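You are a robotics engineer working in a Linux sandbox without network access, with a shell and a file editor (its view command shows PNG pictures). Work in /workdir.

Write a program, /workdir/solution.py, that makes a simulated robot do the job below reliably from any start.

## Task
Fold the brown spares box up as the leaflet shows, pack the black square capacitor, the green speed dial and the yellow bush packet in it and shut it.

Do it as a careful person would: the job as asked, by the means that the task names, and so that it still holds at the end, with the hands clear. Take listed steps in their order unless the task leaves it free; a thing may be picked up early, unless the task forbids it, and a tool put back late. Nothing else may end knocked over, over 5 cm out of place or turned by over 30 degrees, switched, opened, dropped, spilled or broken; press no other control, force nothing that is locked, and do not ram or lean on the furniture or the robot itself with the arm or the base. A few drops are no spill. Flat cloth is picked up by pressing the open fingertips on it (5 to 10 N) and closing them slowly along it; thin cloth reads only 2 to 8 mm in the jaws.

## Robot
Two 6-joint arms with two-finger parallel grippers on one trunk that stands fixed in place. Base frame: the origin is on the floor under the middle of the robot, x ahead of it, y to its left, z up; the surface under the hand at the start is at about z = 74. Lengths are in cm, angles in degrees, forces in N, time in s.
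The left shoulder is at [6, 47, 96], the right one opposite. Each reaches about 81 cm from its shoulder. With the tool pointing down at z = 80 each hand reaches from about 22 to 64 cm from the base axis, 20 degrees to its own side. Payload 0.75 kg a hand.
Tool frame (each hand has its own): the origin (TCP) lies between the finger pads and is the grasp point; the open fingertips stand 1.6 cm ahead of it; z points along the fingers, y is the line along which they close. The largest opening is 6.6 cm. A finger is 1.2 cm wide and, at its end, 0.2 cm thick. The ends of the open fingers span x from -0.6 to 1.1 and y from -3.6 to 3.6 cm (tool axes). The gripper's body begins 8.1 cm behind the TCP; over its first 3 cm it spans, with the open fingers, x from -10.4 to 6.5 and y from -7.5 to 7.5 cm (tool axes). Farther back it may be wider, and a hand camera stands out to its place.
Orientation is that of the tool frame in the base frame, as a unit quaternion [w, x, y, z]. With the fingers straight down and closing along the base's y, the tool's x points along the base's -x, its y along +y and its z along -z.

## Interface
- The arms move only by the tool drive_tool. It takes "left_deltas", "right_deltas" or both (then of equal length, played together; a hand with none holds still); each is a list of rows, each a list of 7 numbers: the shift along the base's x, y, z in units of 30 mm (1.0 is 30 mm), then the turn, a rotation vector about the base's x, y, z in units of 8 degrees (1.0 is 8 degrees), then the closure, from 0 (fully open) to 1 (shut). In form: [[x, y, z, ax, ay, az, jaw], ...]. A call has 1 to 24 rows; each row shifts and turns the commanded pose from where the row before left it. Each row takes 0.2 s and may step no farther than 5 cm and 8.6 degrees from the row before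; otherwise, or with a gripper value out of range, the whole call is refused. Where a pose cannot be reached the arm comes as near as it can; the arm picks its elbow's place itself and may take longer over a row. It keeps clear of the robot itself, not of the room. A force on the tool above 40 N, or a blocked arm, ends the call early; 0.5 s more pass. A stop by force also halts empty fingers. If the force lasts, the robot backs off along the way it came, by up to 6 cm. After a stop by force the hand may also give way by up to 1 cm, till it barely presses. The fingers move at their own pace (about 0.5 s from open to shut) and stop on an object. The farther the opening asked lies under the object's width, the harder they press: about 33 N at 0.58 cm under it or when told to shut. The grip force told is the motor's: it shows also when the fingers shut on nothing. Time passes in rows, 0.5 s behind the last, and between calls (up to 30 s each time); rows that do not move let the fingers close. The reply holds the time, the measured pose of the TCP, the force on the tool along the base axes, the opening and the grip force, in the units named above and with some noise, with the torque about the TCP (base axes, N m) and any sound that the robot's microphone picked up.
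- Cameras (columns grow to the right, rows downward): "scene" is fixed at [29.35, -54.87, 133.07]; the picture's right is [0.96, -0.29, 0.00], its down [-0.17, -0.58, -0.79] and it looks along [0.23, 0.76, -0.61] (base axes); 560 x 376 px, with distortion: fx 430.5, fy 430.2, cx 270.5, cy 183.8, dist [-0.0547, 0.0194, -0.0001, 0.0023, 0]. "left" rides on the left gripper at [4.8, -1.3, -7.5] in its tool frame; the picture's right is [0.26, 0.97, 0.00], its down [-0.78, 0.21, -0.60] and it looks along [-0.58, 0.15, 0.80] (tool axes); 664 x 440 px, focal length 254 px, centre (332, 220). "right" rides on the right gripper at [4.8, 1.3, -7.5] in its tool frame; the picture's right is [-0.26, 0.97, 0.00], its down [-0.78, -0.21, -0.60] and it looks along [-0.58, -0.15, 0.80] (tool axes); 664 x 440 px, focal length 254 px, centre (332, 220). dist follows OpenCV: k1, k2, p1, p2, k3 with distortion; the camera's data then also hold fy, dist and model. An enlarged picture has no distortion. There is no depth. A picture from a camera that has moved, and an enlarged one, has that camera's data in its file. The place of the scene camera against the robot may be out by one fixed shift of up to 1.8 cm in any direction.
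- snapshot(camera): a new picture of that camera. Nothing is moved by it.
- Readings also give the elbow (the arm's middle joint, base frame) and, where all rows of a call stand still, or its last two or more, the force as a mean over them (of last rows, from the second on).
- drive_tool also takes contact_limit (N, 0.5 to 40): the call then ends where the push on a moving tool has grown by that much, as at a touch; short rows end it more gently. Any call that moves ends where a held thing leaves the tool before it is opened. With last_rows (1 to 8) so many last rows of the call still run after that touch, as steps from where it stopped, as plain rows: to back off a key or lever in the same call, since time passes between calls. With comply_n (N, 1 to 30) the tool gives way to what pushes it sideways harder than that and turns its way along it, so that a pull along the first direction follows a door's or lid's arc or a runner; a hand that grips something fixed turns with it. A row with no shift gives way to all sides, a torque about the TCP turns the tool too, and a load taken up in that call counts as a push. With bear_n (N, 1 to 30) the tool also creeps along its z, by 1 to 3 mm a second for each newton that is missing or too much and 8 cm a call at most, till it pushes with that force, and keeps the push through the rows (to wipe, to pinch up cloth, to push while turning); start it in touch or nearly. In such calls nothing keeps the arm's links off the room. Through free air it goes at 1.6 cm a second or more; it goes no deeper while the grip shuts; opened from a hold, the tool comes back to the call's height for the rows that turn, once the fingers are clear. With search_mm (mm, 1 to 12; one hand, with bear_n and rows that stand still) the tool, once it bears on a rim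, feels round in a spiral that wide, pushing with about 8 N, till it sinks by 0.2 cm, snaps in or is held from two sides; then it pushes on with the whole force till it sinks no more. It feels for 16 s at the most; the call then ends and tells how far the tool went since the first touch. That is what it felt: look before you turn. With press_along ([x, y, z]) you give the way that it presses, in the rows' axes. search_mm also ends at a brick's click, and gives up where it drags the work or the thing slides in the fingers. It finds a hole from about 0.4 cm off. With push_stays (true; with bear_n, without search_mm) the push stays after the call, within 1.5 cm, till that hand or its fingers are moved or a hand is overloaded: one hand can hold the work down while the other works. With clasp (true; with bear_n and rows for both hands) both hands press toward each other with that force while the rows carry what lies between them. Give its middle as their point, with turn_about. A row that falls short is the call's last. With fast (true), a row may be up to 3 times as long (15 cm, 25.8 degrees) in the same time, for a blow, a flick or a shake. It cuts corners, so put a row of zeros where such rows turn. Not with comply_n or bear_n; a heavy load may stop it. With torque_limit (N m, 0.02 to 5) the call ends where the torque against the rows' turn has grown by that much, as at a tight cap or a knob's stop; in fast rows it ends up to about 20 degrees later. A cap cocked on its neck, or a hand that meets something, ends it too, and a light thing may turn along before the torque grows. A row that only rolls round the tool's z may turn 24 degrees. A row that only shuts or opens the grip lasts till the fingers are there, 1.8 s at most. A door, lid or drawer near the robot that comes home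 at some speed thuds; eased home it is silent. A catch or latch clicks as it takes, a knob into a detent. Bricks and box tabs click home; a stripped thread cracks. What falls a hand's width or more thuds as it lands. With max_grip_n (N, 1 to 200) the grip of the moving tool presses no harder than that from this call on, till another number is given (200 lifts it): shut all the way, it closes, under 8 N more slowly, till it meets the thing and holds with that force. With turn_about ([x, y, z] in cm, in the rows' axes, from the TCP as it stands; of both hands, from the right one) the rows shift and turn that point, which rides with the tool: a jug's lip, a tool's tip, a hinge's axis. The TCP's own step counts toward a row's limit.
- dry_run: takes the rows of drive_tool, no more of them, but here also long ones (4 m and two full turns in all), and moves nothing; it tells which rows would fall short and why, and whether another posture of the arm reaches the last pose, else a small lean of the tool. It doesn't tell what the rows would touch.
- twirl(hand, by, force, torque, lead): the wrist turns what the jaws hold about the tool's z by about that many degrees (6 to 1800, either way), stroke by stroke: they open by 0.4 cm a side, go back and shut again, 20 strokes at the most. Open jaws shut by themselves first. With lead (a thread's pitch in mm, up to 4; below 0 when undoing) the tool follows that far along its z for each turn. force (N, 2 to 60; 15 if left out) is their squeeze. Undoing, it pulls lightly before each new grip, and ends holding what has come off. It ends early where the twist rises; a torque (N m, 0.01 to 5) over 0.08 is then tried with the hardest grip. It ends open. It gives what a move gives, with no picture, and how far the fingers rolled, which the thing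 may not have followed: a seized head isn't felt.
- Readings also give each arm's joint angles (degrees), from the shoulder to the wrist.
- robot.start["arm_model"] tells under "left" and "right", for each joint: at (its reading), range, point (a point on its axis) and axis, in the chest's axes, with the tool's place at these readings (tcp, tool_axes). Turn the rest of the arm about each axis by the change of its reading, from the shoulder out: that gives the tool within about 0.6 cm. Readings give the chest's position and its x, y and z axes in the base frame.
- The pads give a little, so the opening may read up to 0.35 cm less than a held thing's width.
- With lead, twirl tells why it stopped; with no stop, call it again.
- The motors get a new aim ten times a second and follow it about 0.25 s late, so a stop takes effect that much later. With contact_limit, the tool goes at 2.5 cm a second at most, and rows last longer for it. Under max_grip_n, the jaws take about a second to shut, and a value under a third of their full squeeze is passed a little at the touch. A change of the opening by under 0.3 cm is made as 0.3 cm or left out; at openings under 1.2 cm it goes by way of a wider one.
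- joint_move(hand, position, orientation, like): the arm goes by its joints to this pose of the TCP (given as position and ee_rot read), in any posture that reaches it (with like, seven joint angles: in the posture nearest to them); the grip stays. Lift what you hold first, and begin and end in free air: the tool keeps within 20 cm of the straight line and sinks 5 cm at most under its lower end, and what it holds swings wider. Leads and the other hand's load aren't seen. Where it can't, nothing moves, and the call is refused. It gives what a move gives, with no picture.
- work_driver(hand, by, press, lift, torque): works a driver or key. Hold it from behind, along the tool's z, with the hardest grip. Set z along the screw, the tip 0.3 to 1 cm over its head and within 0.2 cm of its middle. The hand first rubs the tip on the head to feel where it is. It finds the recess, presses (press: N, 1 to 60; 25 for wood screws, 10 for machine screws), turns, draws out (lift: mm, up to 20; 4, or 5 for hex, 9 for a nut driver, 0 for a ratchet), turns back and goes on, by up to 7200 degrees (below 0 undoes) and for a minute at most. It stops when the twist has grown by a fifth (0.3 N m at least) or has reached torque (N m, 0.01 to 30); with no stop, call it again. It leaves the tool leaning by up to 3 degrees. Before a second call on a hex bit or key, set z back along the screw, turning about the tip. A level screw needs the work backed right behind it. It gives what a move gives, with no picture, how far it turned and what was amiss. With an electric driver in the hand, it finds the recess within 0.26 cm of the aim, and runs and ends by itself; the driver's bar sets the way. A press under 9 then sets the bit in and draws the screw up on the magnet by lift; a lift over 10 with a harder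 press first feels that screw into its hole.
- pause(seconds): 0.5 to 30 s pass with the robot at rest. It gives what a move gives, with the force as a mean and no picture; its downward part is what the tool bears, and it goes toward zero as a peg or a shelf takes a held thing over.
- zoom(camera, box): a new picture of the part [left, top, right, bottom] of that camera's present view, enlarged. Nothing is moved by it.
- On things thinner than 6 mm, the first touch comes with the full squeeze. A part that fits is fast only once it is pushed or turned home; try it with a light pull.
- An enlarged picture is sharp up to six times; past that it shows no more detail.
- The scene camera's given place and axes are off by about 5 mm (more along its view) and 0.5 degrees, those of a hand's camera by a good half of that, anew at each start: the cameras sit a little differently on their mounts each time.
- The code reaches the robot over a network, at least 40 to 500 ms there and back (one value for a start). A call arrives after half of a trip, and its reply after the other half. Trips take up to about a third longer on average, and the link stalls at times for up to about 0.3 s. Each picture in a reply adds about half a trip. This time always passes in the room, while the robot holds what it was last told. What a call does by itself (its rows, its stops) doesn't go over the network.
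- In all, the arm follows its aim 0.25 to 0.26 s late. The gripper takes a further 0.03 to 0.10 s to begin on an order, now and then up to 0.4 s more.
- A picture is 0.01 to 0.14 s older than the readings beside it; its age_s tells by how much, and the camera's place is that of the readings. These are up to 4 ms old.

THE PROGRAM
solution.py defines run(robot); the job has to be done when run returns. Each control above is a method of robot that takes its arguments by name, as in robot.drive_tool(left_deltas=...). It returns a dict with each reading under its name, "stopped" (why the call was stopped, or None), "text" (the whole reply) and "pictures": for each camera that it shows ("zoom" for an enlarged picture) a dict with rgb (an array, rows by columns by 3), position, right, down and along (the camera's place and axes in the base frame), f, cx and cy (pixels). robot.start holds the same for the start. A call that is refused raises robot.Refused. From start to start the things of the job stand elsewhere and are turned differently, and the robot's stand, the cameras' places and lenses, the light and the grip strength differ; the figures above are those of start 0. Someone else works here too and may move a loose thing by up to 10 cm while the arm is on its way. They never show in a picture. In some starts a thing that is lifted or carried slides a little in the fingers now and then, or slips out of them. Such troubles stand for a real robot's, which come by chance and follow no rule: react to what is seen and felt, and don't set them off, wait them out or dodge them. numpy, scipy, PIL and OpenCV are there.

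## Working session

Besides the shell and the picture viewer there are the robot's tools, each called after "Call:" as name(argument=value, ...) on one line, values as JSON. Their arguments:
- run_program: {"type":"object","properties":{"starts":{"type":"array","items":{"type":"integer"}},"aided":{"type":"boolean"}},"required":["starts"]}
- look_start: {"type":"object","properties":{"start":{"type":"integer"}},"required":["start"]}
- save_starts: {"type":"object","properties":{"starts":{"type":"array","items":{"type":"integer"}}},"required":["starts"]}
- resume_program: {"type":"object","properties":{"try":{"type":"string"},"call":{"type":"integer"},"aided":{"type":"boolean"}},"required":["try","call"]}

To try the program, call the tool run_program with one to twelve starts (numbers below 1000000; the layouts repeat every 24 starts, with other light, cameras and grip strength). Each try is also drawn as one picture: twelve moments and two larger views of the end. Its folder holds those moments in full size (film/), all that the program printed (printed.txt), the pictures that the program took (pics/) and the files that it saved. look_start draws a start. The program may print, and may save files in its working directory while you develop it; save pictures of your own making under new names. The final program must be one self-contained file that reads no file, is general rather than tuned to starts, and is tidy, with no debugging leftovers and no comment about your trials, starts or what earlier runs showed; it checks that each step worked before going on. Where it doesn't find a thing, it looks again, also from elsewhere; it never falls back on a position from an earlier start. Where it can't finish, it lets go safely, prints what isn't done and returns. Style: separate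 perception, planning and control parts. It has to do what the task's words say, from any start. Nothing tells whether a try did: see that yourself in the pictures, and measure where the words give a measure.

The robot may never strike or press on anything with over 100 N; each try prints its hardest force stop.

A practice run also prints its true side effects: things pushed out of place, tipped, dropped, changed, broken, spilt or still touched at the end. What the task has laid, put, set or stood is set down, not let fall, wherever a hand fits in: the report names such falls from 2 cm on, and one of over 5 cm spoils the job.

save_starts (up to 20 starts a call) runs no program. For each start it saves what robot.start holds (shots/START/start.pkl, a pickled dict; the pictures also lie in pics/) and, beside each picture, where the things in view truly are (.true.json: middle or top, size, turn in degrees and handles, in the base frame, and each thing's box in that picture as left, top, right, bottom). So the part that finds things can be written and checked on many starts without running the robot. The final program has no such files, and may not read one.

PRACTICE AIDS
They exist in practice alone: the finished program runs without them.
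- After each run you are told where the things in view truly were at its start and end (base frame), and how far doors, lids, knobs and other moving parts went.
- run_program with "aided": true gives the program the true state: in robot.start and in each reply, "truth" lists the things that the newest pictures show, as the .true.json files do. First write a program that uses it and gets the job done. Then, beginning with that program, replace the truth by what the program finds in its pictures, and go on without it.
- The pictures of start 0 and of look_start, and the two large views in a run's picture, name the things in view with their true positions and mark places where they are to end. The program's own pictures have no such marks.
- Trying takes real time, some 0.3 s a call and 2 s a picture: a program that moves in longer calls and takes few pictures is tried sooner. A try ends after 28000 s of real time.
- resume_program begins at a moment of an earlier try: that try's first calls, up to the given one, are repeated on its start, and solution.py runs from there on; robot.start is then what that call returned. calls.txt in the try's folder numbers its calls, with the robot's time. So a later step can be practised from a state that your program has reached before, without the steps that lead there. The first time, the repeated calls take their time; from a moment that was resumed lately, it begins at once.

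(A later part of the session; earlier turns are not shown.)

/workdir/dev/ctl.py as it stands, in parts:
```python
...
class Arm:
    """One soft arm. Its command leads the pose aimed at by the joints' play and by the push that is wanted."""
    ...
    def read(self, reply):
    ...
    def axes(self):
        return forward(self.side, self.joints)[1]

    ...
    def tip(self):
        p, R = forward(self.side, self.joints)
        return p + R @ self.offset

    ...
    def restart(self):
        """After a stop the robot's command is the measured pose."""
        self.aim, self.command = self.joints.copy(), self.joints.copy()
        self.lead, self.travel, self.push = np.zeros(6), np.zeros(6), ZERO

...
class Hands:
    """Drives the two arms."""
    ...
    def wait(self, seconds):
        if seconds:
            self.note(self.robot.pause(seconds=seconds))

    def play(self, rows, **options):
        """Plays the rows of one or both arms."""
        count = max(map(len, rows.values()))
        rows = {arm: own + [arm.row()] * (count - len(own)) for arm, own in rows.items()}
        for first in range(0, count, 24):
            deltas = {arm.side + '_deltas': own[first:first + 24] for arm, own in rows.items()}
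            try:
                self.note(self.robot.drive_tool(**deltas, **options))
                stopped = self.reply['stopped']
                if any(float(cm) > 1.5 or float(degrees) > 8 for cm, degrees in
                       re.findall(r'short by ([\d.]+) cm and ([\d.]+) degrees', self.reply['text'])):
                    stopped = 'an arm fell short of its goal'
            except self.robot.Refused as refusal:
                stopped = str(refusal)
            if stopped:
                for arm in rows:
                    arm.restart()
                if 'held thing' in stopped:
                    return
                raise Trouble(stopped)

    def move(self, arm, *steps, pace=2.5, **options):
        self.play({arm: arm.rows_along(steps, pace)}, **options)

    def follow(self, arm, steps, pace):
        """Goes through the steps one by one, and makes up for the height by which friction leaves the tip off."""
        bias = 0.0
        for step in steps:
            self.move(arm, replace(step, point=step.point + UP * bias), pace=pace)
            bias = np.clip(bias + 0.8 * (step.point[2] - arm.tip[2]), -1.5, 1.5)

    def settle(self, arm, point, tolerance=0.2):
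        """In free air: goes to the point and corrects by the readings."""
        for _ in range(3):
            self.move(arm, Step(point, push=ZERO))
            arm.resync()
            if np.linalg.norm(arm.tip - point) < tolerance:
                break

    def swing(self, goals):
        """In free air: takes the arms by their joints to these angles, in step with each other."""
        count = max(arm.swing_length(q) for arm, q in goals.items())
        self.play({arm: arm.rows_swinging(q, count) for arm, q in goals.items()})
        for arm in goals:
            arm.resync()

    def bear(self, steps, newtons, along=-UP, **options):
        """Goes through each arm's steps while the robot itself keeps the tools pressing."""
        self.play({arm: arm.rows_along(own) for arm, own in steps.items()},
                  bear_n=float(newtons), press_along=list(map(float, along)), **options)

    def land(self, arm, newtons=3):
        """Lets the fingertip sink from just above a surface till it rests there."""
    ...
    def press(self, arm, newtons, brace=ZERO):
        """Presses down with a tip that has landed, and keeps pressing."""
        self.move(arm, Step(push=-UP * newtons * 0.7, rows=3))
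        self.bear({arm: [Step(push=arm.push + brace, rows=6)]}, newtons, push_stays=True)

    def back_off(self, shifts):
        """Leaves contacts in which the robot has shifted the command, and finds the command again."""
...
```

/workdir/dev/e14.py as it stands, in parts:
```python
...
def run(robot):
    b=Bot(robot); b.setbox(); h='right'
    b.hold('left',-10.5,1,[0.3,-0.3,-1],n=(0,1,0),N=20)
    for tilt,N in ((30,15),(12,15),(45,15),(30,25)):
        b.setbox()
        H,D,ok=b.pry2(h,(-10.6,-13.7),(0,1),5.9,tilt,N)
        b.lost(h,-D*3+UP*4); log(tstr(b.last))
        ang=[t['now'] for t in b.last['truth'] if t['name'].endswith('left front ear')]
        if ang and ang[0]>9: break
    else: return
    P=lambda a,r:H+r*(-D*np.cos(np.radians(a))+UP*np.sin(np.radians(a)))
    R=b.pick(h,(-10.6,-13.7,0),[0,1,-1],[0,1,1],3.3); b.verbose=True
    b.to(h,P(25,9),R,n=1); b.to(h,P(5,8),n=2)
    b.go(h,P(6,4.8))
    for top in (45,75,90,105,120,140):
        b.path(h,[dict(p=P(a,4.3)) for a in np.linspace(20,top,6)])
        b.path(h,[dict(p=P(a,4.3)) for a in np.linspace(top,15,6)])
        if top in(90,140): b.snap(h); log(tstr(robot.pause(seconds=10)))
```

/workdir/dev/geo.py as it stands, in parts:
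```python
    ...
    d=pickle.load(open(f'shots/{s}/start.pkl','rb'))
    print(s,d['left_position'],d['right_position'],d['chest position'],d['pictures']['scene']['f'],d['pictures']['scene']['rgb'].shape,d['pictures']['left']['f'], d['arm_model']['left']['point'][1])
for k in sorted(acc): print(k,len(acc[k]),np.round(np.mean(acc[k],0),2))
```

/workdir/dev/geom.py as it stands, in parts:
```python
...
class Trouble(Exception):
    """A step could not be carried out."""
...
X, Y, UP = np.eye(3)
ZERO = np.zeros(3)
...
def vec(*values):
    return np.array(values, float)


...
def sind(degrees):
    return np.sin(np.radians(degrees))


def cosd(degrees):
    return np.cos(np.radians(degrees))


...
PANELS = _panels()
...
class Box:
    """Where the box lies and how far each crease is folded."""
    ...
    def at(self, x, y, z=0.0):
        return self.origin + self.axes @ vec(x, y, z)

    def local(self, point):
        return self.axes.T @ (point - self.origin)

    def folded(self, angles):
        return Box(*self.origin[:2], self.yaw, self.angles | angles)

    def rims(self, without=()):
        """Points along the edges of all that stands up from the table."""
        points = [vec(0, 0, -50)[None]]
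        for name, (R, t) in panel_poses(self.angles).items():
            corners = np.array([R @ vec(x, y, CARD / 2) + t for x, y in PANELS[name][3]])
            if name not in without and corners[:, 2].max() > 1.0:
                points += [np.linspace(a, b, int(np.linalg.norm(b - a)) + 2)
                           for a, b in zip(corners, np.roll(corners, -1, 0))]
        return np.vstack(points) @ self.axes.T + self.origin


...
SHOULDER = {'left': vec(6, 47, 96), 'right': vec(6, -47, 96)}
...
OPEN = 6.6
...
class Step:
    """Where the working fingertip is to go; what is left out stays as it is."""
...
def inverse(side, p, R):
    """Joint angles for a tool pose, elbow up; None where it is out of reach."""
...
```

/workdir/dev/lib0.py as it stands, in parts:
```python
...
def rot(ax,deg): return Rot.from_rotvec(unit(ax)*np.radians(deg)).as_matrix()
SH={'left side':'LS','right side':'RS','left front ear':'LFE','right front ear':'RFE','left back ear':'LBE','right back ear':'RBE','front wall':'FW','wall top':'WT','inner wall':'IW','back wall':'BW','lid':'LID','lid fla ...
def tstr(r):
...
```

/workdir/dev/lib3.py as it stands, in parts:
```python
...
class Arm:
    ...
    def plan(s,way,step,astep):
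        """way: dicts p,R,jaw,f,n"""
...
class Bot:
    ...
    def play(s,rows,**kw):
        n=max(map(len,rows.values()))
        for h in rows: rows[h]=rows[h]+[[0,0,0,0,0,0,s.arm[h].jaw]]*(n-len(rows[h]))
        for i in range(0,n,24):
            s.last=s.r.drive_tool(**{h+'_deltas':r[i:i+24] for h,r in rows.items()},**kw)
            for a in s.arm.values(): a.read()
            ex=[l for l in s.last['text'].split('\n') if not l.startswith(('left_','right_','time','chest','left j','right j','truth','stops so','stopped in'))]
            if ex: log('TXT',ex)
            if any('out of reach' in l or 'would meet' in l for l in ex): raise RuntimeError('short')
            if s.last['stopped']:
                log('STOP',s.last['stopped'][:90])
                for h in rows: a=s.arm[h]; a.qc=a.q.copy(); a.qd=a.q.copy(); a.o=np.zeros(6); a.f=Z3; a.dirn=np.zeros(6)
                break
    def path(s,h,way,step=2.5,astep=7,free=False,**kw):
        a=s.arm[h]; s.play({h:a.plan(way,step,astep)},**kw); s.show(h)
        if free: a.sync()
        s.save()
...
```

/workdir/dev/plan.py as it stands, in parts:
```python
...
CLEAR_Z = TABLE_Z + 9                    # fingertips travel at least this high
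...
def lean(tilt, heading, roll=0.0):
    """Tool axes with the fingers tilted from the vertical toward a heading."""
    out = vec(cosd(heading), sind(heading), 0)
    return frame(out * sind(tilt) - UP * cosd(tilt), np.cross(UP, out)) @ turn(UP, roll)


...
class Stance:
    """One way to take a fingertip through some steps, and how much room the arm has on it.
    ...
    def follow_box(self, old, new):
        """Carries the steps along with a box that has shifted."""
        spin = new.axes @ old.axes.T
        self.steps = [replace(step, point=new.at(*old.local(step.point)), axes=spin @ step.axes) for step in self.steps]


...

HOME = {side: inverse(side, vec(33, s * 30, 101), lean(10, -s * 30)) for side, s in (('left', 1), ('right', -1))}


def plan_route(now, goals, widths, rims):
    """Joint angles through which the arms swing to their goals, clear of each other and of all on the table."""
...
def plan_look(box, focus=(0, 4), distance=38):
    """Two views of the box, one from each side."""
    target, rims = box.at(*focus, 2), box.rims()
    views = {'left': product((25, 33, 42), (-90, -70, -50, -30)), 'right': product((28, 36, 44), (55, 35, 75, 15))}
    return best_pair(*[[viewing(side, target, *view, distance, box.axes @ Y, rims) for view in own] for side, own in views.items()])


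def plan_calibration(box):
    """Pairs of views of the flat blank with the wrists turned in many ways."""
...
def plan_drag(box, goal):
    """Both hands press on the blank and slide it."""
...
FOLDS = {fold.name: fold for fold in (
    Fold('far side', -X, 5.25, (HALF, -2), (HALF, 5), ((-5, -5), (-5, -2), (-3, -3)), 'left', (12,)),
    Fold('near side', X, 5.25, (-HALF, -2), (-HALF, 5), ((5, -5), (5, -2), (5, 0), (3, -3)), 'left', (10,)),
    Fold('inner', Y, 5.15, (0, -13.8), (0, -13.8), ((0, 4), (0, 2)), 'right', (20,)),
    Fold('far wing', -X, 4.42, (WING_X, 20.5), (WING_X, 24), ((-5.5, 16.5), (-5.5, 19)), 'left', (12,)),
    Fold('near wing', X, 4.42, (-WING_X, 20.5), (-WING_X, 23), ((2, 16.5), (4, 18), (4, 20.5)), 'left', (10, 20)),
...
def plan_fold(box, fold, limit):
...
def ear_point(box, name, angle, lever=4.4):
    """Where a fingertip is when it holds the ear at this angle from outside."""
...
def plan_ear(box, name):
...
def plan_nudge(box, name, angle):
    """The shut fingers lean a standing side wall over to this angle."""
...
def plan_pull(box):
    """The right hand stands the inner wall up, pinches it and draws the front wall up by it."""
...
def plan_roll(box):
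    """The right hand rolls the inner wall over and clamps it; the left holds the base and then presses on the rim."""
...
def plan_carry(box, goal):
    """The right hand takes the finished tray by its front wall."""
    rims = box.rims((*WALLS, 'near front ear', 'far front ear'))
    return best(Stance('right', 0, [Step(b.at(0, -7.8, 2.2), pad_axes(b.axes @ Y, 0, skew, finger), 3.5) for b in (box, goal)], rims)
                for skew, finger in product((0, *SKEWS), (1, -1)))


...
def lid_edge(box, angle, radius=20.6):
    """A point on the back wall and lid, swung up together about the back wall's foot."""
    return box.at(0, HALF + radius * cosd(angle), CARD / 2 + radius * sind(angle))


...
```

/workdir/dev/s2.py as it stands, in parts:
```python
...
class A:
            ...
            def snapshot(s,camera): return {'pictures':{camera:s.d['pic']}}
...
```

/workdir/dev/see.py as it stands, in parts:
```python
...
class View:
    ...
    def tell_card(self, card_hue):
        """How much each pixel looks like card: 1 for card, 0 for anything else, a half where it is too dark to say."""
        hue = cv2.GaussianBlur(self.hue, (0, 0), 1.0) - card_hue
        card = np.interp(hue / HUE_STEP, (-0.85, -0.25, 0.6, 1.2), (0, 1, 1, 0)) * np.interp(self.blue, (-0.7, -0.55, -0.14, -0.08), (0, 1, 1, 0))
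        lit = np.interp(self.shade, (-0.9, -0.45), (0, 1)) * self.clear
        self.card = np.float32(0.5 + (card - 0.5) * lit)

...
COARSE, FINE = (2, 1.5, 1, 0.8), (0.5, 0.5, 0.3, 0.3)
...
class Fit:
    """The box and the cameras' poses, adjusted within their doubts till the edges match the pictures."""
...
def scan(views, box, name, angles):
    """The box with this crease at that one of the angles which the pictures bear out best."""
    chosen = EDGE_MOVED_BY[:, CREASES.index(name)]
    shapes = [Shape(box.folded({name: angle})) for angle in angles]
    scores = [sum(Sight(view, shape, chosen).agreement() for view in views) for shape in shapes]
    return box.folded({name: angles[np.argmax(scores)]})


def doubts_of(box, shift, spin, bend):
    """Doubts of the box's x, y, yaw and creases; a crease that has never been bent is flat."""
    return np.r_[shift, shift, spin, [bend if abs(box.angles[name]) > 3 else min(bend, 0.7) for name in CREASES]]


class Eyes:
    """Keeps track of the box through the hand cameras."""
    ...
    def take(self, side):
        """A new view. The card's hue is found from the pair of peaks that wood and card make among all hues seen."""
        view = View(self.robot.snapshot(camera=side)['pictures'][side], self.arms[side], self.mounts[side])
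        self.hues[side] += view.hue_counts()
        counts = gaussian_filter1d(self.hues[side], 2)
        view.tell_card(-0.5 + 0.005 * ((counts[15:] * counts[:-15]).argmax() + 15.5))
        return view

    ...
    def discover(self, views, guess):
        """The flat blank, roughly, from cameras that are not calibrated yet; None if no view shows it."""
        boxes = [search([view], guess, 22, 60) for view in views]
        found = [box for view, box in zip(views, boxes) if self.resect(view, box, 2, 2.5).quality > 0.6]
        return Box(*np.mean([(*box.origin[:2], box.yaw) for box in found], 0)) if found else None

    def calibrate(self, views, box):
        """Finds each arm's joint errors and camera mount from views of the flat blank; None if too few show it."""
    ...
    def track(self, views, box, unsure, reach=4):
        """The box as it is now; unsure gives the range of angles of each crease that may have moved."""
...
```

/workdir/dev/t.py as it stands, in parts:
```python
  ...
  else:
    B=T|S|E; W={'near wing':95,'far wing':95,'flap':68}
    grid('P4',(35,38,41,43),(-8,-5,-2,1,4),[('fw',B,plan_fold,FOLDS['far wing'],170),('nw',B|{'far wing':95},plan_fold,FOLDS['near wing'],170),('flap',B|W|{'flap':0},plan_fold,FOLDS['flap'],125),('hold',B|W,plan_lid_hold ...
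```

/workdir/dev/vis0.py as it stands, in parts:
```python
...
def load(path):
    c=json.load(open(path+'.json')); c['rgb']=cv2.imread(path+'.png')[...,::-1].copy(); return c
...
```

```bash
cd /workdir/dev; cat > job.py <<'E'
from see import *
from ctl import *

# ---------------------------------------------------------------- the job

# Where the box has to lie for the arms to get at its parts.
FAR_WORK, NEAR_WORK, PACKING, LID_WORK = (35, 10), (41.8, 4), (35, -3), (41.8, -5)
SIDES = ('far side', 'near side')
EARS = ('far front ear', 'near front ear', 'far back ear', 'near back ear')


class Skills:
    """The things that the hands can do to the box. Each ends with the fingertips up in the air."""

    def __init__(self, robot):
        self.hands = Hands(robot)
        self.arms = self.hands.arms
        self.eyes = Eyes(robot, self.arms)
        self.box = Box(38, 10, 0)

    def travel(self, *stances):
        now = {side: arm.aim for side, arm in self.arms.items()}
        for stance in stances:
            arm = self.arms[stance.side]
            arm.finger, arm.width = stance.finger, stance.ready.width
        widths = {side: arm.width for side, arm in self.arms.items()}
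        for leg in plan_route(now, {stance.side: stance.start for stance in stances}, widths, self.box.rims()):
            self.hands.swing({self.arms[side]: q for side, q in leg.items()})

    def views_from(self, stances):
        self.travel(*stances)
        return [self.eyes.take(stance.side) for stance in stances]

    def look(self, unsure):
        """Stands back and sees how the box is now."""
        for focus, distance in (((0, 4), 38), ((0, 0), 42), ((0, 12), 42)):
            fit = self.eyes.track(self.views_from(plan_look(self.box, focus, distance)), self.box, unsure)
            if fit.quality > 0.5:
                self.box = fit.box
                return
        raise Trouble('the box is not to be seen')

    def glance(self, stances, unsure=()):
        """Makes sure, from where the hands are, that the box lies as the stances expect."""
        fit = self.eyes.confirm([self.eyes.take(stance.side) for stance in stances], self.box, dict(unsure))
        if fit.shown > 30 and fit.quality < 0.3:
            raise Trouble('the box has moved')
        for stance in stances:
            stance.follow_box(self.box, fit.box)
        self.box = fit.box

    def descend(self, stance, point):
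        arm = self.arms[stance.side]
        self.hands.move(arm, Step(vec(*point[:2], max(arm.tip[2], point[2])), stance.steps[0].axes), Step(point + UP), pace=3)
        self.hands.settle(arm, point)
        return arm

    def alight(self, stance, point):
        arm = self.descend(stance, point + UP * 0.9)
        self.hands.move(arm, Step(point + UP * 0.3, rows=3))
        self.hands.land(arm)
        return arm

    def rise(self, *arms):
        self.hands.back_off({arm: UP * max(3, CLEAR_Z - arm.tip[2]) for arm in arms})

    def begin(self, worker, holder, newtons, brace=ZERO):
        """Brings both hands over the box, and has the holder press it on the table."""
        self.travel(worker, holder)
        self.glance((worker, holder))
        held = self.alight(holder, holder.steps[0].point)
        self.hands.press(held, newtons, brace)
        self.glance((worker,))
        return self.arms[worker.side], held

    def drag(self, spot):
        """Slides the blank toward the spot with both hands."""
        hands, newtons = self.hands, 14
        goal = Box(*spot, self.box.yaw - np.clip(self.box.yaw, -28, 28), self.box.angles)
        stances = plan_drag(self.box, goal)
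        self.travel(*stances)
        self.glance(stances)
        arms = [self.alight(stance, stance.steps[0].point) for stance in stances]
        down = -UP * newtons * 0.6
        hands.bear({arm: [Step(push=down, rows=6)] for arm in arms}, newtons)
        ends = {arm: goal.at(*self.box.local(arm.tip)) for arm in arms}
        try:
            for _ in range(4):
                lags = {arm: (end - arm.tip) * vec(1, 1, 0) for arm, end in ends.items()}
                most = max(map(np.linalg.norm, lags.values()))
                if most < 0.6:
                    break
                hands.bear({arm: [Step(arm.target + lag * 0.1, push=down + lag / most * newtons / 2, rows=4),
                                  Step(arm.target + lag, rows=int(most / 0.4) + 2)] for arm, lag in lags.items()}, newtons)
            hands.bear({arm: [Step(push=down, rows=3)] for arm in arms}, newtons)
        finally:
            self.box = goal.shifted(np.mean([arm.tip - end for arm, end in ends.items()], 0))
        self.rise(*arms)

    def pry(self, fold, stance, newtons):
        """Presses a pad against the panel's cut edge and lifts it by friction."""
        hands, inward = self.hands, self.box.axes @ fold.inward
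        arm = self.alight(stance, self.box.at(*fold.pry_at) - inward * (fold.width + 1.2))
        for count in range(6):
            before = arm.tip
            hands.bear({arm: [Step(arm.target + inward * 0.7, rows=3)]}, 2)
            if count and (arm.tip - before) @ inward < 0.25:
                break
        for _ in range(3):
            missing = newtons + 2 + arm.force @ inward
            if missing < 2:
                break
            hands.bear({arm: [Step(push=arm.push + inward * missing * 0.8, rows=4)]}, 2)
        floor, angle = arm.tip[2], 0
        for _ in range(12):
            to_crease, before = inward * cosd(angle) - UP * sind(angle), arm.tip
            hands.bear({arm: [Step(arm.target + (inward * sind(angle + 5) + UP * cosd(angle + 5)) * 0.7, rows=4)]}, newtons, to_crease)
            angle = np.degrees(np.arcsin(np.clip((arm.tip[2] - floor) / fold.width, 0, 1)))
            if angle > 45 or (arm.tip - before) @ to_crease > 1.2:
                break
        hands.back_off({arm: -inward * 4 + UP})
        hands.move(arm, Step(vec(*arm.tip[:2], CLEAR_Z + 1)))

    def crease(self, fold, stance, limit, dwell):
        """Folds a lifted panel over to the limit, so far that it springs back to about upright."""
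        hands, box = self.hands, self.box
        inward, angle = box.axes @ fold.inward, np.clip(box.angles[fold.name], 28, 75)
        point = lambda a: fold.point(box, fold.crease_at, a)
        step = lambda a: Step(point(a), push=(inward * sind(a) + UP * cosd(a)) * np.interp(a, (angle, 170), (1, 8)))
        arm = self.descend(stance, point(angle) - inward * 1.5)
        hands.move(arm, *map(step, np.arange(angle + 5, limit, 7)), step(limit), pace=0.7)
        hands.wait(dwell)
        hands.move(arm, *map(step, np.arange(limit - 10, 85, -10)), Step(point(80) - inward * 1.5, push=ZERO), pace=1)
        self.rise(arm)

    def fold(self, name, limit=None, dwell=0):
        """Lifts a panel off the table and, with a limit, creases it."""
        fold = FOLDS[name]
        worker, holder = plan_fold(self.box, fold, limit or 60)
        _, held = self.begin(worker, holder, 23, -6 * self.box.axes @ fold.inward)
        lifted = 17 if limit else 10
        for _ in range(3):
            if self.box.angles[name] < lifted:
                self.pry(fold, worker, 12)
                self.glance((worker,), {name: (0, 60)})
        if limit and self.box.angles[name] >= lifted:
            self.crease(fold, worker, limit, dwell)
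            self.box = self.box.folded({name: 0.58 * limit})
        self.rise(held)

    def fold_ear(self, name, reach):
        """Sweeps an ear of a standing side wall into the box."""
        worker, holder = plan_ear(self.box, name)
        arm, held = self.begin(worker, holder, 14)
        point = lambda *where: ear_point(self.box, name, *where)
        first = min(self.box.angles[name], 60)
        self.descend(worker, point(first - 40, 5.5))
        self.hands.follow(arm, [Step(point(a), width=np.interp(a, (0, 50), (OPEN, 3.5)))
                                for a in np.linspace(max(first, 0), reach, int(reach - max(first, 0)) // 17 + 1)], 0.6)
        self.hands.wait(8)
        self.hands.move(arm, *[Step(point(a)) for a in np.arange(reach - 15, 29, -15)], Step(point(20, 5)), pace=1)
        self.box = self.box.folded({name: 85})
        self.rise(arm)
        self.rise(held)

    def nudge(self, name, angle):
        worker, holder = plan_nudge(self.box, name, angle)
        arm, held = self.begin(worker, holder, 14)
        start, end = (step.point for step in worker.steps)
        self.descend(worker, start)
        self.hands.follow(arm, [Step(point) for point in np.linspace(start, end, 4)[1:]], 0.5)
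        self.hands.move(arm, Step(start), pace=0.6)
        self.rise(arm)
        self.rise(held)

    def pull(self):
        """Raises the front wall by the inner wall."""
        hands = self.hands
        worker, holder = plan_pull(self.box)
        arm, held = self.begin(worker, holder, 22)
        steps, box = worker.steps, self.box
        self.descend(worker, steps[0].point)
        upright = [Step(FOLDS['inner'].point(box, (0, -14.1), a)) for a in np.arange(box.angles['inner'] + 10, 65, 15)]
        hands.follow(arm, upright + [Step(steps[1].point)], 0.6)
        hands.move(arm, Step(width=0.0, rows=10), Step(rows=3))
        hands.follow(arm, steps[2:], 0.5)
        hands.wait(10)
        hands.move(arm, Step(width=2.0, rows=4), Step(arm.target - box.axes @ Y * 3, width=OPEN), pace=0.6)
        self.box = box.folded({'front': 50, 'top': 10, 'inner': 20})
        self.rise(arm)
        self.rise(held)

    def roll(self):
        """Rolls the inner wall over the ears, clamps it, and presses on the rim till the tabs click."""
        hands = self.hands
        worker, holder, presser = plan_roll(self.box)
        planned = self.box
        arm, held = self.begin(worker, holder, 15)
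        presser.follow_box(planned, self.box)
        self.descend(worker, worker.steps[0].point)
        clicks = hands.clicks
        hands.follow(arm, worker.steps[1:], 0.5)
        arm.finger = -arm.finger
        hands.move(arm, Step(width=0.0, rows=8), Step(rows=4))
        self.box = self.box.folded({'front': 90, 'top': 70, 'inner': 110})
        self.rise(held)
        if hands.clicks < clicks + 2:
            self.travel(presser)
            point = presser.steps[0].point
            hands.settle(held, point + UP * 1.2)
            hands.land(held)
            hands.move(arm, Step(width=0.0, rows=2), max_grip_n=5)
            for newtons in (20, 24, 28, 30):
                hands.press(held, newtons)
                for _ in range(2):
                    if hands.clicks < clicks + 2:
                        hands.move(arm, Step(width=2.5, rows=4), Step(rows=3), max_grip_n=200)
                        hands.move(arm, Step(width=0.0, rows=4), Step(rows=4))
                if hands.clicks >= clicks + 2:
                    break
            hands.back_off({held: UP * 3})
            hands.move(held, Step(presser.ready.point))
        hands.move(arm, Step(width=3.0, rows=5), max_grip_n=200)
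        self.rise(arm)
        return hands.clicks >= clicks + 2

    def carry(self, spot):
        """Takes the tray by its front wall and slides it to the spot."""
        hands, goal = self.hands, Box(*spot, 0, self.box.angles)
        stance = plan_carry(self.box, goal)
        self.travel(stance, resting('left'))
        self.glance((stance,))
        arm = self.descend(stance, stance.steps[0].point)
        hands.move(arm, Step(width=0.0, rows=8), Step(rows=3))
        end = goal.at(*self.box.local(arm.tip))
        hands.move(arm, Step(end, goal.axes @ self.box.axes.T @ arm.axes), pace=0.8)
        hands.move(arm, Step(arm.target + (end - arm.tip) * vec(1, 1, 0)), Step(width=3.0, rows=5))
        self.box = goal
        self.rise(arm)

    def recover(self):
        """Lets go of whatever the hands touch, and lifts them."""
        for arm in self.arms.values():
            arm.restart()
            if arm.tip[2] < CLEAR_Z - 1:
                try:
                    self.hands.move(arm, Step(width=min(OPEN, arm.opening + 2) if arm.opening > 0.1 else 0.0, rows=5), max_grip_n=200)
                    self.hands.back_off({arm: UP - arm.axes[:, 2] * 2})
                    self.rise(arm)
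                except Trouble as trouble:
                    print(f'The {arm.side} hand did not come free: {trouble}')


class Job(Skills):
    """The order of the work. Each step is tried, looked at, and tried again if it has not worked."""

    def ensure(self, what, done, act, unsure, tries=4):
        for attempt in range(tries):
            if done():
                return
            try:
                act(attempt)
            except Trouble as trouble:
                print(f'While trying to {what}: {trouble}')
                self.recover()
            self.look(unsure)
        if not done():
            raise Trouble(f'could not {what}')

    def find_box(self):
        for guess in ((38, 10), (36, 24), (44, 0), (48, 14)):
            self.box = Box(*guess, 0)
            views = self.views_from(plan_look(self.box, (0, 6), 42))
            box = self.eyes.discover(views, self.box)
            if box is not None:
                self.box = box
                for pair in plan_calibration(box):
                    views += self.views_from(pair)
                box = self.eyes.calibrate(views, box)
            if box is not None:
                self.box = box
                return self.look({})
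        raise Trouble('the flat box is not to be seen')

    def place(self, spot, move):
        there = lambda: np.linalg.norm(self.box.origin[:2] - spot) < 1.3 and abs(self.box.yaw) < 4.5
        self.ensure('slide the box to where the arms get at it', there, lambda _: move(spot), {}, 5)

    def angle_at_least(self, name, least):
        return lambda: self.box.angles[name] >= least

    def raise_side(self, name, spot):
        def act(attempt):
            self.place(spot, self.drag)
            self.fold(name, 145 + 5 * attempt, 3)
        ears = {ear: (-48, 12) for ear in EARS if PANELS[ear][0] == name}
        self.ensure(f'fold the {name} up', self.angle_at_least(name, 74), act, {name: (0, 110)} | ears)

    def lift_inner_wall(self):
        def act(_):
            self.place(FAR_WORK, self.drag)
            self.fold('inner')
        self.ensure('lift the inner wall', self.angle_at_least('inner', 10), act, {'inner': (0, 60)})

    def turn_ear_in(self, name):
        side = PANELS[name][0]
        def act(attempt):
            self.place(NEAR_WORK, self.drag)
            self.fold_ear(name, 132 + 10 * attempt)
        self.ensure(f'fold the {name} in', self.angle_at_least(name, 80), act, {side: (60, 104), name: (-20, 124)})

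    def stand_sides(self, least):
        for name in SIDES:
            for attempt in range(2):
                if self.box.angles[name] < least:
                    self.nudge(name, 97 + 6 * attempt)
                    self.look({name: (64, 104)})

    def raise_front(self):
        def act(_):
            self.place(NEAR_WORK, self.drag)
            self.stand_sides(84)
            self.pull()
        self.ensure('raise the front wall', self.angle_at_least('front', 35), act, {'front': (0, 80), 'inner': (0, 70)})

    def lock_front(self):
        self.locked = False
        def act(_):
            self.place(NEAR_WORK, self.drag)
            self.stand_sides(84)
            self.locked = self.roll()
            if self.locked:
                self.box = self.box.folded({'front': 90, 'top': 81, 'inner': 99, 'near front ear': 90, 'far front ear': 90})
        self.ensure('lock the front wall', lambda: self.locked, act, {}, 1)

    def steps(self):
        return [self.find_box, lambda: self.raise_side('far side', FAR_WORK), self.lift_inner_wall,
                lambda: self.raise_side('near side', NEAR_WORK), *[lambda ear=ear: self.turn_ear_in(ear) for ear in EARS],
                self.raise_front, self.lock_front]
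E
python - <<'E'
s=open('/workdir/dev/geom.py').read()
s=s.replace('''    def rims(self, without=()):''','''    def shifted(self, shift):
        return Box(*(self.origin + shift)[:2], self.yaw, self.angles)

    def rims(self, without=()):''')
open('/workdir/dev/geom.py','w').write(s)
s=open('/workdir/dev/plan.py').read()
s=s.replace('''HOME = {side: inverse(side, vec(33, s * 30, 101), lean(10, -s * 30)) for side, s in (('left', 1), ('right', -1))}
''','''def resting(side):
    s = 1 if side == 'left' else -1
    point = vec(33, s * 30, 99)
    return Stance(side, 0, [Step(point, lean(10, -s * 30), OPEN)], ZERO[None], ready=point)


HOME = {side: resting(side).start for side in SHOULDER}
''')
open('/workdir/dev/plan.py','w').write(s)
s=open('/workdir/dev/see.py').read()
s+='''
    def confirm(self, views, box, unsure):
        """The box as views from close by show it, if it is still about where it was."""
        for name, (low, high) in unsure.items():
            box = scan(views, box, name, np.arange(low, high + 1, 4.0))
        return Fit(views, box, doubts_of(box, 0.5, 1.5, 1.5), COARSE[2:] + FINE)
'''
open('/workdir/dev/see.py','w').write(s)
E
cat > t2.py <<'E'
from job import *
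import json,glob,time,pickle
for k in range(24):
    b=[t for f in glob.glob(f'/workdir/shots/{k}/pics/*.true.json') for t in json.load(open(f))['things'] if t['name']=='brown spares box'][0]
    box=Box(*b['centre'][:2],b['yaw']); t=time.time(); st=pickle.load(open(f'/workdir/shots/{k}/start.pkl','rb'))
    now={s:Arm(s,st).joints for s in SHOULDER}; o=[]
    goal=Box(*FAR_WORK,box.yaw-np.clip(box.yaw,-28,28))
    try:
        for pair in [plan_look(Box(38,10,0),(0,6),42)]+plan_calibration(box)+[plan_look(box),plan_drag(box,goal),plan_look(goal)]:
            g={s.side:s.start for s in pair}; r=plan_route(now,g,{'left':OPEN,'right':OPEN},box.rims()); now=g
            o.append('%.1f/%d'%(min(s.ease for s in pair),len(r)))
    except Trouble as e: o.append(str(e))
    print(k,*o,'t%.1f'%(time.time()-t))
E
python t2.py
```

```text
0 2.9/1 4.4/1 2.3/1 2.2/3 4.1/1 1.4/1 3.9/1 1.4/1 2.4/1 t0.9
1 2.9/1 2.6/1 1.5/1 1.8/3 2.7/1 1.8/1 1.3/1 2.4/1 t0.7
2 2.9/1 3.3/2 1.8/1 1.7/3 3.0/1 3.4/1 1.4/1 2.3/1 t0.9
3 2.9/1 4.0/1 1.9/1 2.0/3 3.8/1 0.9/1 3.8/1 1.4/1 2.4/1 t0.8
4 2.9/1 2.3/1 2.0/1 2.2/3 1.8/1 1.3/1 3.1/1 1.4/1 2.4/1 t0.8
5 2.9/1 3.2/1 2.0/1 2.2/3 2.1/1 1.3/1 2.5/1 1.4/1 2.4/1 t0.9
6 2.9/1 2.4/1 2.5/1 2.2/1 2.2/1 1.6/1 2.2/1 1.6/1 2.4/1 t0.8
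7 2.9/1 1.4/2 1.7/1 1.6/3 1.9/1 1.4/1 1.4/1 2.1/1 t0.8
8 2.9/1 1.5/1 2.6/1 2.2/1 2.3/1 1.4/1 1.7/1 1.5/1 2.4/1 t0.7
9 2.9/1 2.1/1 1.8/1 1.8/3 1.6/1 0.7/1 3.1/1 1.5/1 2.4/1 t0.8
10 2.9/1 1.5/1 2.6/1 2.2/1 1.5/1 1.4/1 2.9/1 1.7/1 2.4/1 t0.8
11 2.9/1 2.2/1 1.9/1 1.9/3 1.9/1 0.8/1 2.0/1 1.4/1 2.4/1 t0.9
12 2.9/1 4.3/1 2.4/1 2.2/3 4.0/1 1.5/1 3.6/1 1.6/1 2.4/1 t0.9
13 2.9/1 2.8/1 2.1/1 2.2/3 1.7/1 1.4/1 1.8/1 1.4/1 2.4/1 t0.8
14 2.9/1 1.7/1 1.4/1 1.5/3 2.5/1 1.6/1 1.3/1 2.4/1 t0.6
15 2.9/1 2.0/1 1.7/1 1.7/3 2.5/1 0.7/1 3.6/1 1.4/1 2.4/1 t0.9
16 2.9/1 2.6/1 2.2/1 2.2/1 1.5/1 1.5/1 1.7/1 1.4/1 2.4/1 t0.9
17 2.9/1 4.0/1 2.8/1 2.2/1 4.8/1 1.3/1 2.9/1 1.4/1 2.4/1 t0.8
18 2.9/1 2.3/1 1.9/1 1.9/3 1.3/1 1.5/1 2.6/1 1.5/1 2.4/1 t0.8
19 2.9/1 3.3/1 2.6/1 2.2/1 2.2/1 1.4/1 2.2/1 1.3/1 2.4/1 t0.8
20 2.9/1 2.9/1 1.7/1 1.5/3 2.7/1 0.5/1 2.7/1 1.6/1 2.4/1 t0.8
21 2.9/1 3.9/1 2.1/1 2.2/3 3.6/1 1.1/1 3.6/1 1.6/1 2.4/1 t0.8
22 2.9/1 1.4/1 1.7/1 1.6/3 1.4/1 0.6/1 2.3/1 1.4/1 2.4/1 t0.7
23 2.9/1 2.2/1 1.4/1 1.6/3 2.8/1 2.0/1 1.4/1 2.4/1 t0.7
```

```bash
cd /workdir/dev; df -h /workdir | tail -1; du -sh ../runs; cat > dbg.py <<'E'
import builtins,pickle,glob,os,time as _time
import job,see,ctl,plan
from job import *
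np.set_printoptions(precision=1,suppress=True,linewidth=200)
NAME={'left side':'near side','right side':'far side','left front ear':'near front ear','right front ear':'far front ear','left back ear':'near back ear','right back ear':'far back ear','front wall':'front','wall top':'top','inner wall':'inner','back wall':'back','lid':'lid','lid flap':'flap','left lid wing':'near wing','right lid wing':'far wing'}
short=lambda k:''.join(w[0] for w in k.split()) if ' ' in k else k
_files={}
def log(*a,f='log.txt'):
    for n in {f,'more.txt'}:
        if n not in _files: _files[n]=open(n,'w')
        _files[n].write(' '.join(map(str,a))+'\n'); _files[n].flush()
def more(*a): log(*a,f='more.txt')
def desc(st):
    z=st.axes[:,2]; return f"{st.side[0]} tilt{np.degrees(np.arccos(-z[2])):.0f} az{np.degrees(np.arctan2(z[1],z[0])):.0f} x{st.axes[:,0].round(1)} f{st.finger} e{st.ease:.1f}"
class Spy:
    def __init__(s,robot):
        s.robot=robot; s.start=robot.start; s.Refused=robot.Refused; s.T={}; s.calls=0; s.time=robot.start['time']; s.shots=[]; s.take(robot.start)
    def take(s,r):
        s.live={t['name']:t for t in r.get('truth',[])}; s.T.update(s.live); s.time=r.get('time',s.time)
    def __getattr__(s,name):
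        def call(**k):
            s.calls+=1; r=getattr(s.robot,name)(**k); s.take(r); return r
        return call
    def box(s):
        b=s.T['brown spares box']; box=Box(*b['centre'][:2],b['yaw'],{NAME[n[17:]]:t['now'] for n,t in s.T.items() if n[17:] in NAME}); box.tilt=b['tilt']; return box
class DEyes(Eyes):
    def take(s,side):
        v=super().take(side); a=s.arms[side]
        v.pack=dict(side=side,png=cv2.imencode('.png',v.rgb)[1],eye=v.eye,axes=v.axes,f=v.focal,c=v.middle,joints=a.joints,opening=a.opening,hue=v.card_hue,call=s.robot.calls)
        return v
    def track(s,views,box,unsure,*a):
        s.last=(views,box,unsure); s.fit=super().track(views,box,unsure,*a); return s.fit
    def confirm(s,views,box,unsure):
        s.last=(views,box,unsure); s.fit=super().confirm(views,box,unsure); return s.fit
class DHands(Hands):
    def note(s,r):
        super().note(r); j=s.job; b=j.box
        ex=[l[:160] for l in r['text'].split('\n') if not l.startswith(('left_','right_','time','chest','truth','stops so'))]
        if ex: log('TXT',r['time'],ex,f='log.txt' if r['stopped'] and 'held thing' not in r['stopped'] or 'heard' in str(ex) else 'more.txt')
    def play(s,rows,**o):
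        try: super().play(rows,**o)
        finally:
            b=s.job.box
            more(' ',s.robot.calls,s.robot.time,*[f"{a.side[0]}{b.local(a.tip).round(1)} F{(b.axes.T@a.force).round(0)} w{a.opening:.1f}".replace('. ',' ').replace('  ',' ') for a in rows],f"b{o['bear_n']:.0f}" if 'bear_n' in o else '',s.job.changes())
class DJob(Job):
    assist=True
    def __init__(s,robot):
        s.spy=robot=Spy(robot); job.Hands,job.Eyes=DHands,DEyes; super().__init__(robot); s.hands.job=s; s.step=0; s.seen={}; s.told={}; s.aided=bool(robot.T)
        builtins.print=lambda *a,**k:log('PRINT',s.spy.time,*a)
        for f in sorted(glob.glob(f"/workdir/runs/*/ck/{robot.start['time']:.1f}.pkl"))[::-1]:
            c=pickle.load(open(f,'rb'))
            if np.allclose(c['at'],robot.start['left_position'],atol=0.03):
                for side,v in c['arms'].items(): vars(s.arms[side]).update(v)
                vars(s.eyes).update(c['eyes']); vars(s).update(c['job']); s.hands.clicks=c['clicks']; robot.T=c['T']|robot.T; robot.calls=c['calls']; log('resumed',f[14:],'step',s.step); break
    def checkpoint(s):
        s.hands.wait(0.5); os.makedirs('ck',exist_ok=True)
        pickle.dump(dict(at=s.hands.reply['left_position'],arms={k:dict(vars(a)) for k,a in s.arms.items()},eyes={k:v for k,v in vars(s.eyes).items() if k not in('robot','arms','last','fit')},
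            job={k:v for k,v in vars(s).items() if k not in('spy','hands','arms','eyes','seen','told','aided','assist')},clicks=s.hands.clicks,T=s.spy.T,calls=s.spy.calls),open(f"ck/{s.spy.time:.1f}.pkl",'wb'))
    def changes(s):
        if not s.aided: return ''
        b=s.spy.box(); now={short(k):f'{v:.0f}'.replace('-0','0') for k,v in b.angles.items()}|{'box':f'({b.origin[0]:.1f},{b.origin[1]:.1f},{b.yaw:.0f})','tilt':str(b.tilt)}
        o=' '.join(f'{k}={v}' for k,v in now.items() if s.seen.get(k,'0')!=v); s.seen=now; return o
    def report(s,kind):
        views,prior,unsure=s.eyes.last; fit=s.eyes.fit; e=fit.box
        if s.aided and kind=='look': s.spy.snapshot(camera='scene')
        t=s.spy.box() if s.aided else e
        os.makedirs('views',exist_ok=True); pickle.dump(dict(kind=kind,views=[v.pack for v in views],prior=prior,unsure=unsure,truth=t if s.aided else None,est=e,live=list(s.spy.live),T=s.spy.T),open(f'views/{s.spy.calls:04d}.pkl','wb'))
        d=np.r_[e.origin[:2]-t.origin[:2],e.yaw-t.yaw]; o=[]; miss=np.linalg.norm(d[:2])>1.2 or abs(d[2])>4
        for k,v in t.angles.items():
            err=e.angles[k]-v
            if abs(v-s.told.get(k,0))>2.5 or abs(err)>4 or k in unsure: o.append(f'{short(k)}={v:.0f}'+(f'({err:+.0f})' if abs(err)>=2.5 else '')); s.told[k]=v
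            miss|=abs(err)>10
        if kind=='look': s.checkpoint()
        log(kind[0].upper(),f'{s.spy.time:.0f}s c{s.spy.calls} q{fit.quality:.2f}/{fit.shown:.0f} ({t.origin[0]:.1f},{t.origin[1]:.1f},{t.yaw:.0f})'+(f'{d.round(1)}' if abs(d[:2]).max()>0.45 or abs(d[2])>1.5 else ''),*o,'MISS'*bool(miss),f='log.txt' if kind=='look' or unsure or miss else 'more.txt')
        if miss and s.assist:
            s.box=Box(*(t if np.linalg.norm(d[:2])>1.2 or abs(d[2])>4 else e).origin[:2],t.yaw,{k:v if abs(e.angles[k]-v)>6 else e.angles[k] for k,v in t.angles.items()})
            if kind=='look': s.checkpoint(); log('  fixed c%d'%s.spy.calls)
    def look(s,*a):
        try: super().look(*a)
        finally: s.report('look')
    def glance(s,*a):
        try: super().glance(*a)
        finally: s.report('glance')
    def travel(s,*st):
        more('travel',*map(desc,st)); super().travel(*st)
    def go(s,last=99):
        try:
            for s.step in range(s.step,min(last+1,len(s.steps()))):
                more('STEP',s.step); s.steps()[s.step]()
            log('END',s.spy.time)
        except Trouble as t: log('FAIL step',s.step,s.spy.time,t)
for n in ('drag','fold','fold_ear','nudge','pull','roll','carry','pack','close'):
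    if hasattr(Skills,n):
        def f(s,*a,n=n): log('>',n,*[getattr(x,'name',x) for x in a]); return getattr(Skills,n)(s,*a)
        setattr(DJob,n,f)
E
python - <<'E'
s=open('/workdir/dev/see.py').read()
s=s.replace("        hue = cv2.GaussianBlur(self.hue, (0, 0), 1.0) - card_hue\n","        self.card_hue = card_hue\n        hue = cv2.GaussianBlur(self.hue, (0, 0), 1.0) - card_hue\n")
open('/workdir/dev/see.py','w').write(s)
E
cat > ../solution.py <<'E'
import sys; sys.path.insert(0,'/workdir/dev')
from dbg import *
def run(robot):
    DJob(robot).go(2)
E
cat > L <<'E'
#!/bin/bash
# L [n] [width]: logs of the last n runs, one paragraph each
cd /workdir; for d in $(ls -d runs/*|tail -${1:-1}); do echo "## $d"; cut -c1-${2:-200} $d/log.txt | sed -z 's/\(> [^\n]*\)\n/\1 /g'; grep -A40 Traceback $d/printed.txt | tail -5; done
E
python -c "import dbg"
```

```text
/dev/vda        252G  2.1G   80G   3% /
620M	../runs
```

Call:
run_program(starts=[7,8], aided=true)

```text
start 7: the program ran to its end; ended at 289 s after 199 calls; force stops 1, the hardest at 54 N; side effects: none; picture: runs/072_start7/film.png
truly, at the start (base frame, cm): brown spares box middle [39.9, 8.8, 74.1], turned 38.0 degrees; black square capacitor middle [59.2, 18.9, 74.9], turned 4.0 degrees; brown spares box inside top [39.8, 8.9, 74.3], turned 38.0 degrees; green speed dial middle [61.7, -8.3, 74.9], turned 129.0 degrees; yellow bush packet middle [50.8, 27.4, 74.9], turned -132.0 degrees; brown spares box left side middle [31.5, 2.1, 74.1], turned to -0.0 degrees (shut 90.0, open 0.0); brown spares box left front ear middle [38.2, -6.3, 74.1], turned to -0.0 degrees (shut 90.0, open 0.0); brown spares box left back ear middle [24.8, 10.5, 74.1], turned to 0.0 degrees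 (shut 90.0, open 0.0); brown spares box front wall middle [46.7, 0.3, 74.1], turned to -0.0 degrees (shut 90.0, open 0.0); brown spares box wall top middle [48.5, -2.0, 74.1], turned to -0.0 degrees (shut 90.0, open 0.0); brown spares box inner wall middle [50.4, -4.3, 74.1], turned to -0.0 degrees (shut 90.0, open 0.0); brown spares box back wall middle [33.2, 17.3, 74.1], turned to -0.0 degrees (shut 90.0, open 0.0); brown spares box right back ear middle [41.7, 23.9, 74.1], turned to 0.0 degrees (shut 90.0, open 0.0); brown spares box right lid wing middle [34.2, 31.7, 74.1], turned to 0.0 degrees (shut 90.0, open 0.0); brown spares box lid middle [26.8, 25.3, 74.1], turned to -0.0 degrees (shut 90.0, open 0.0); small folded blue t-shirt middle [40.0, -32.0, 77.1], turned -89.0 degrees
truly, at the end (base frame, cm): brown spares box middle [36.4, 10.3, 74.2], turned 8.0 degrees; black square capacitor middle [59.2, 18.9, 74.9], turned 4.0 degrees; brown spares box inside top [36.4, 10.4, 74.3], turned 8.0 degrees; green speed dial middle [61.7, -8.3, 74.9], turned 129.0 degrees; yellow bush packet middle [50.8, 27.4, 74.9], turned -132.0 degrees; brown spares box right back ear middle [43.5, 22.1, 76.7], turned to -1.1 degrees (shut 90.0, open 0.0); brown spares box right lid wing middle [43.1, 32.9, 74.2], turned to 0.1 degrees (shut 90.0, open 0.0); brown spares box back wall middle [34.9, 21.0, 74.2], turned to 0.0 degrees (shut 90.0, open 0.0); brown spares box lid middle [33.5, 31.2, 74.2], turned to -0.0 degrees (shut 90.0, open 0.0); brown spares box front wall middle [37.9, -0.5, 74.2], turned to 0.8 degrees (shut 90.0, open 0.0); brown spares box left front ear middle [27.2, -1.9, 74.2], turned to 0.0 degrees (shut 90.0, open 0.0); brown spares box left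 side middle [25.7, 8.7, 74.2], turned to 0.0 degrees (shut 90.0, open 0.0); brown spares box right front ear middle [46.5, 0.8, 76.7], turned to -1.1 degrees (shut 90.0, open 0.0); brown spares box right side middle [45.0, 11.5, 76.8], turned to 79.9 degrees (shut 90.0, open 0.0); brown spares box wall top middle [38.4, -3.4, 74.2], turned to 0.5 degrees (shut 90.0, open 0.0); brown spares box inner wall middle [38.7, -6.2, 75.1], turned to 18.1 degrees (shut 90.0, open 0.0)
truly, parts that move: brown spares box left side turns from 90 (shut) to 0 (open) degrees: -0 at the start, -0 to -0 on the way, 0 at the end; brown spares box left front ear turns from 90 (shut) to 0 (open) degrees: -0 at the start, -0 to -0 on the way, 0 at the end; brown spares box left back ear turns from 90 (shut) to 0 (open) degrees: 0 at the start, 0 to 0 on the way, 0 at the end; brown spares box front wall turns from 90 (shut) to 0 (open) degrees: -0 at the start, -0 to 2 on the way, 0.8 at the end; brown spares box wall top turns from 90 (shut) to 0 (open) degrees: -0 at the start, -0 to 14.9 on the way, 0.5 at the end; brown spares box inner wall turns from 90 (shut) to 0 (open) degrees: -0 at the start, -0 to 34.1 on the way, 18.1 at the end; brown spares box back wall turns from 90 (shut) to 0 (open) degrees: -0 at the start, -0 to -0 on the way, 0 at the end; brown spares box right back ear turns from 90 (shut) to 0 (open) degrees: 0 at the start, -13.8 to 0 on the way, -1.1 at the end

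start 8: the program ran to its end; ended at 322 s after 205 calls; force stops 0; side effects: none; picture: runs/072_start8/film.png
truly, at the start (base frame, cm): brown spares box middle [44.5, 16.8, 74.1], turned -15.0 degrees; black square capacitor middle [68.1, 24.9, 74.9], turned -136.0 degrees; brown spares box inside top [44.5, 17.0, 74.3], turned -15.0 degrees; green speed dial middle [56.9, -9.8, 74.9], turned 122.0 degrees; yellow bush packet middle [62.9, 12.1, 74.9], turned 49.0 degrees; brown spares box lid middle [50.0, 37.2, 74.1], turned to 0.0 degrees (shut 90.0, open 0.0); long spacer middle [41.8, 51.5, 78.6], turned 90.0 degrees; brown spares box left lid wing middle [40.7, 40.1, 74.1], turned to 0.0 degrees (shut 90.0, open 0.0); brown spares box back wall middle [47.3, 27.3, 74.1], turned to -0.0 degrees (shut 90.0, open 0.0); brown spares box lid flap middle [52.6, 46.7, 74.1], turned to 0.0 degrees (shut 90.0, open 0.0); brown spares box inner wall middle [40.1, 0.6, 74.1], turned to -0.0 degrees (shut 90.0, open 0.0); brown spares box left back ear middle [36.9, 30.0, 74.1], turned to 0.0 degrees (shut 90.0, open 0.0); brown spares box wall top middle [40.9, 3.5, 74.1], turned to -0.0 degrees (shut 90.0, open 0.0); long spacer middle [41.8, 56.5, 78.6], turned 90.0 degrees; brown spares box right lid wing middle [59.5, 35.0, 74.1], turned to 0.0 degrees (shut 90.0, open 0.0); brass thumb nut middle [36.8, 51.5, 75.5], turned 90.0 degrees
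truly, at the end (base frame, cm): brown spares box middle [36.1, 10.0, 74.2], turned 5.0 degrees; black square capacitor middle [68.1, 24.9, 74.9], turned -136.0 degrees; brown spares box inside top [36.1, 10.2, 74.3], turned 5.0 degrees; green speed dial middle [56.9, -9.8, 74.9], turned 122.0 degrees; yellow bush packet middle [62.9, 12.1, 74.9], turned 49.0 degrees; brown spares box right back ear middle [43.8, 21.5, 76.8], turned to -2.3 degrees (shut 90.0, open 0.0); brown spares box left front ear middle [26.4, -1.7, 74.2], turned to 0.0 degrees (shut 90.0, open 0.0); brown spares box back wall middle [35.2, 20.8, 74.2], turned to 0.0 degrees (shut 90.0, open 0.0); brown spares box front wall middle [37.1, -0.8, 74.2], turned to 0.5 degrees (shut 90.0, open 0.0); brown spares box lid middle [34.3, 31.0, 74.2], turned to -0.0 degrees (shut 90.0, open 0.0); brown spares box right lid wing middle [43.9, 32.2, 74.2], turned to 0.1 degrees (shut 90.0, open 0.0); brown spares box left side middle [25.4, 9.0, 74.2], turned to 0.0 degrees (shut 90.0, open 0.0); brown spares box wall top middle [37.4, -3.8, 74.2], turned to 0.1 degrees (shut 90.0, open 0.0); brown spares box right front ear middle [45.8, 0.1, 76.8], turned to -2.3 degrees (shut 90.0, open 0.0); brown spares box inner wall middle [37.6, -6.6, 74.9], turned to 14.9 degrees (shut 90.0, open 0.0); brown spares box right side middle [44.7, 10.8, 76.8], turned to 81.1 degrees (shut 90.0, open 0.0)
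truly, parts that move: brown spares box lid turns from 90 (shut) to 0 (open) degrees: 0 at the start, -0.1 to 0 on the way, -0 at the end; brown spares box left lid wing turns from 90 (shut) to 0 (open) degrees: 0 at the start, 0 to 0.1 on the way, 0.1 at the end; brown spares box back wall turns from 90 (shut) to 0 (open) degrees: -0 at the start, -0 to 0.1 on the way, 0 at the end; brown spares box lid flap turns from 90 (shut) to 0 (open) degrees: 0 at the start, 0 to 0.2 on the way, 0.2 at the end; brown spares box inner wall turns from 90 (shut) to 0 (open) degrees: -0 at the start, -0 to 34.1 on the way, 14.9 at the end; brown spares box left back ear turns from 90 (shut) to 0 (open) degrees: 0 at the start, 0 to 0 on the way, 0 at the end; brown spares box wall top turns from 90 (shut) to 0 (open) degrees: -0 at the start, -0 to 14.7 on the way, 0.1 at the end; brown spares box right lid wing turns from 90 (shut) to 0 (open) degrees: 0 at the start, 0 to 0.1 on the way, 0.1 at the end
```

```bash
/workdir/dev/L 2
```

```text
## runs/072_start7
L 40s c25 q0.89/240 (39.9,8.8,38)[-0.8  0.2  0.4] 
> drag (35, 10) L 74s c48 q0.98/227 (37.2,9.7,18)[-0.8  0.2  0. ] 
> drag (35, 10) TXT 92.3 ["left joints allow a turn about the tool's z of: [20.0, -320.0]", "right joints allow a turn about the tool's z of: [170.0, -170.0]", 'stopped in row 4 (left hand): the force on the tool pas
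PRINT 92.3 While trying to slide the box to where the arms get at it: stopped in row 4 (left hand): the force on the tool passed its limit at 54 N (the readings are from after the stop); the commanded
L 108s c72 q0.97/238 (37.7,9.6,18)[-0.8  0.2  0.3] 
> drag (35, 10) L 141s c93 q0.98/219 (36.3,9.7,5)[-0.7  0.1 -0.5] 
> fold far side 145 3 G 184s c125 q0.90/43 (36.3,10.2,6)[-0.6 -0.2 -0.3] fs=19(-15) MISS
L 208s c138 q0.98/204 (36.1,10.2,8)[-0.8  0.2 -0.5] fs=80 ffe=-1 fbe=-1 
> drag (35, 10) L 244s c163 q0.98/197 (35.7,10.2,3)[-0.8  0.1  0.4] 
> fold inner G 281s c193 q0.40/41 (36.5,10.2,8)[-1.6  0.1 -3.6] inner=18(-18) MISS
L 289s c199 q0.98/201 (36.4,10.3,8)[-0.8  0.1 -0.1] inner=18 
END 288.6
## runs/072_start8
L 45s c25 q0.98/219 (44.5,16.8,-15)[0.  0.8 0.1] 
> drag (35, 10) L 88s c49 q0.98/232 (36.2,10.4,-6)[0.1 0.7 0.6] 
> drag (35, 10) L 124s c71 q0.98/222 (35.3,9.8,-3)[0.1 0.7 0.6] 
> fold far side 145 3 G 174s c106 q0.90/44 (35.3,10.7,-1)[ 0.6  0.5 -0.5] fs=8(-8) 
G 205s c128 q0.80/45 (34.8,11.2,4)[ 1.3  0.5 -5.2] fs=33(+15) MISS
L 232s c142 q0.98/205 (34.9,11.3,4)[ 0.1  0.7 -0.1] fs=81 ffe=-2 fbe=-2 
> drag (35, 10) L 270s c167 q0.98/208 (35.4,10.0,1)[0.2 0.7 0.6] 
> fold inner G 314s c199 q0.42/43 (36.2,10.0,5)[-0.5  0.3 -3. ] inner=15(-3) 
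L 322s c205 q0.98/209 (36.1,10.0,5)[0.2 0.7 0.4] inner=15 
END 321.8
```

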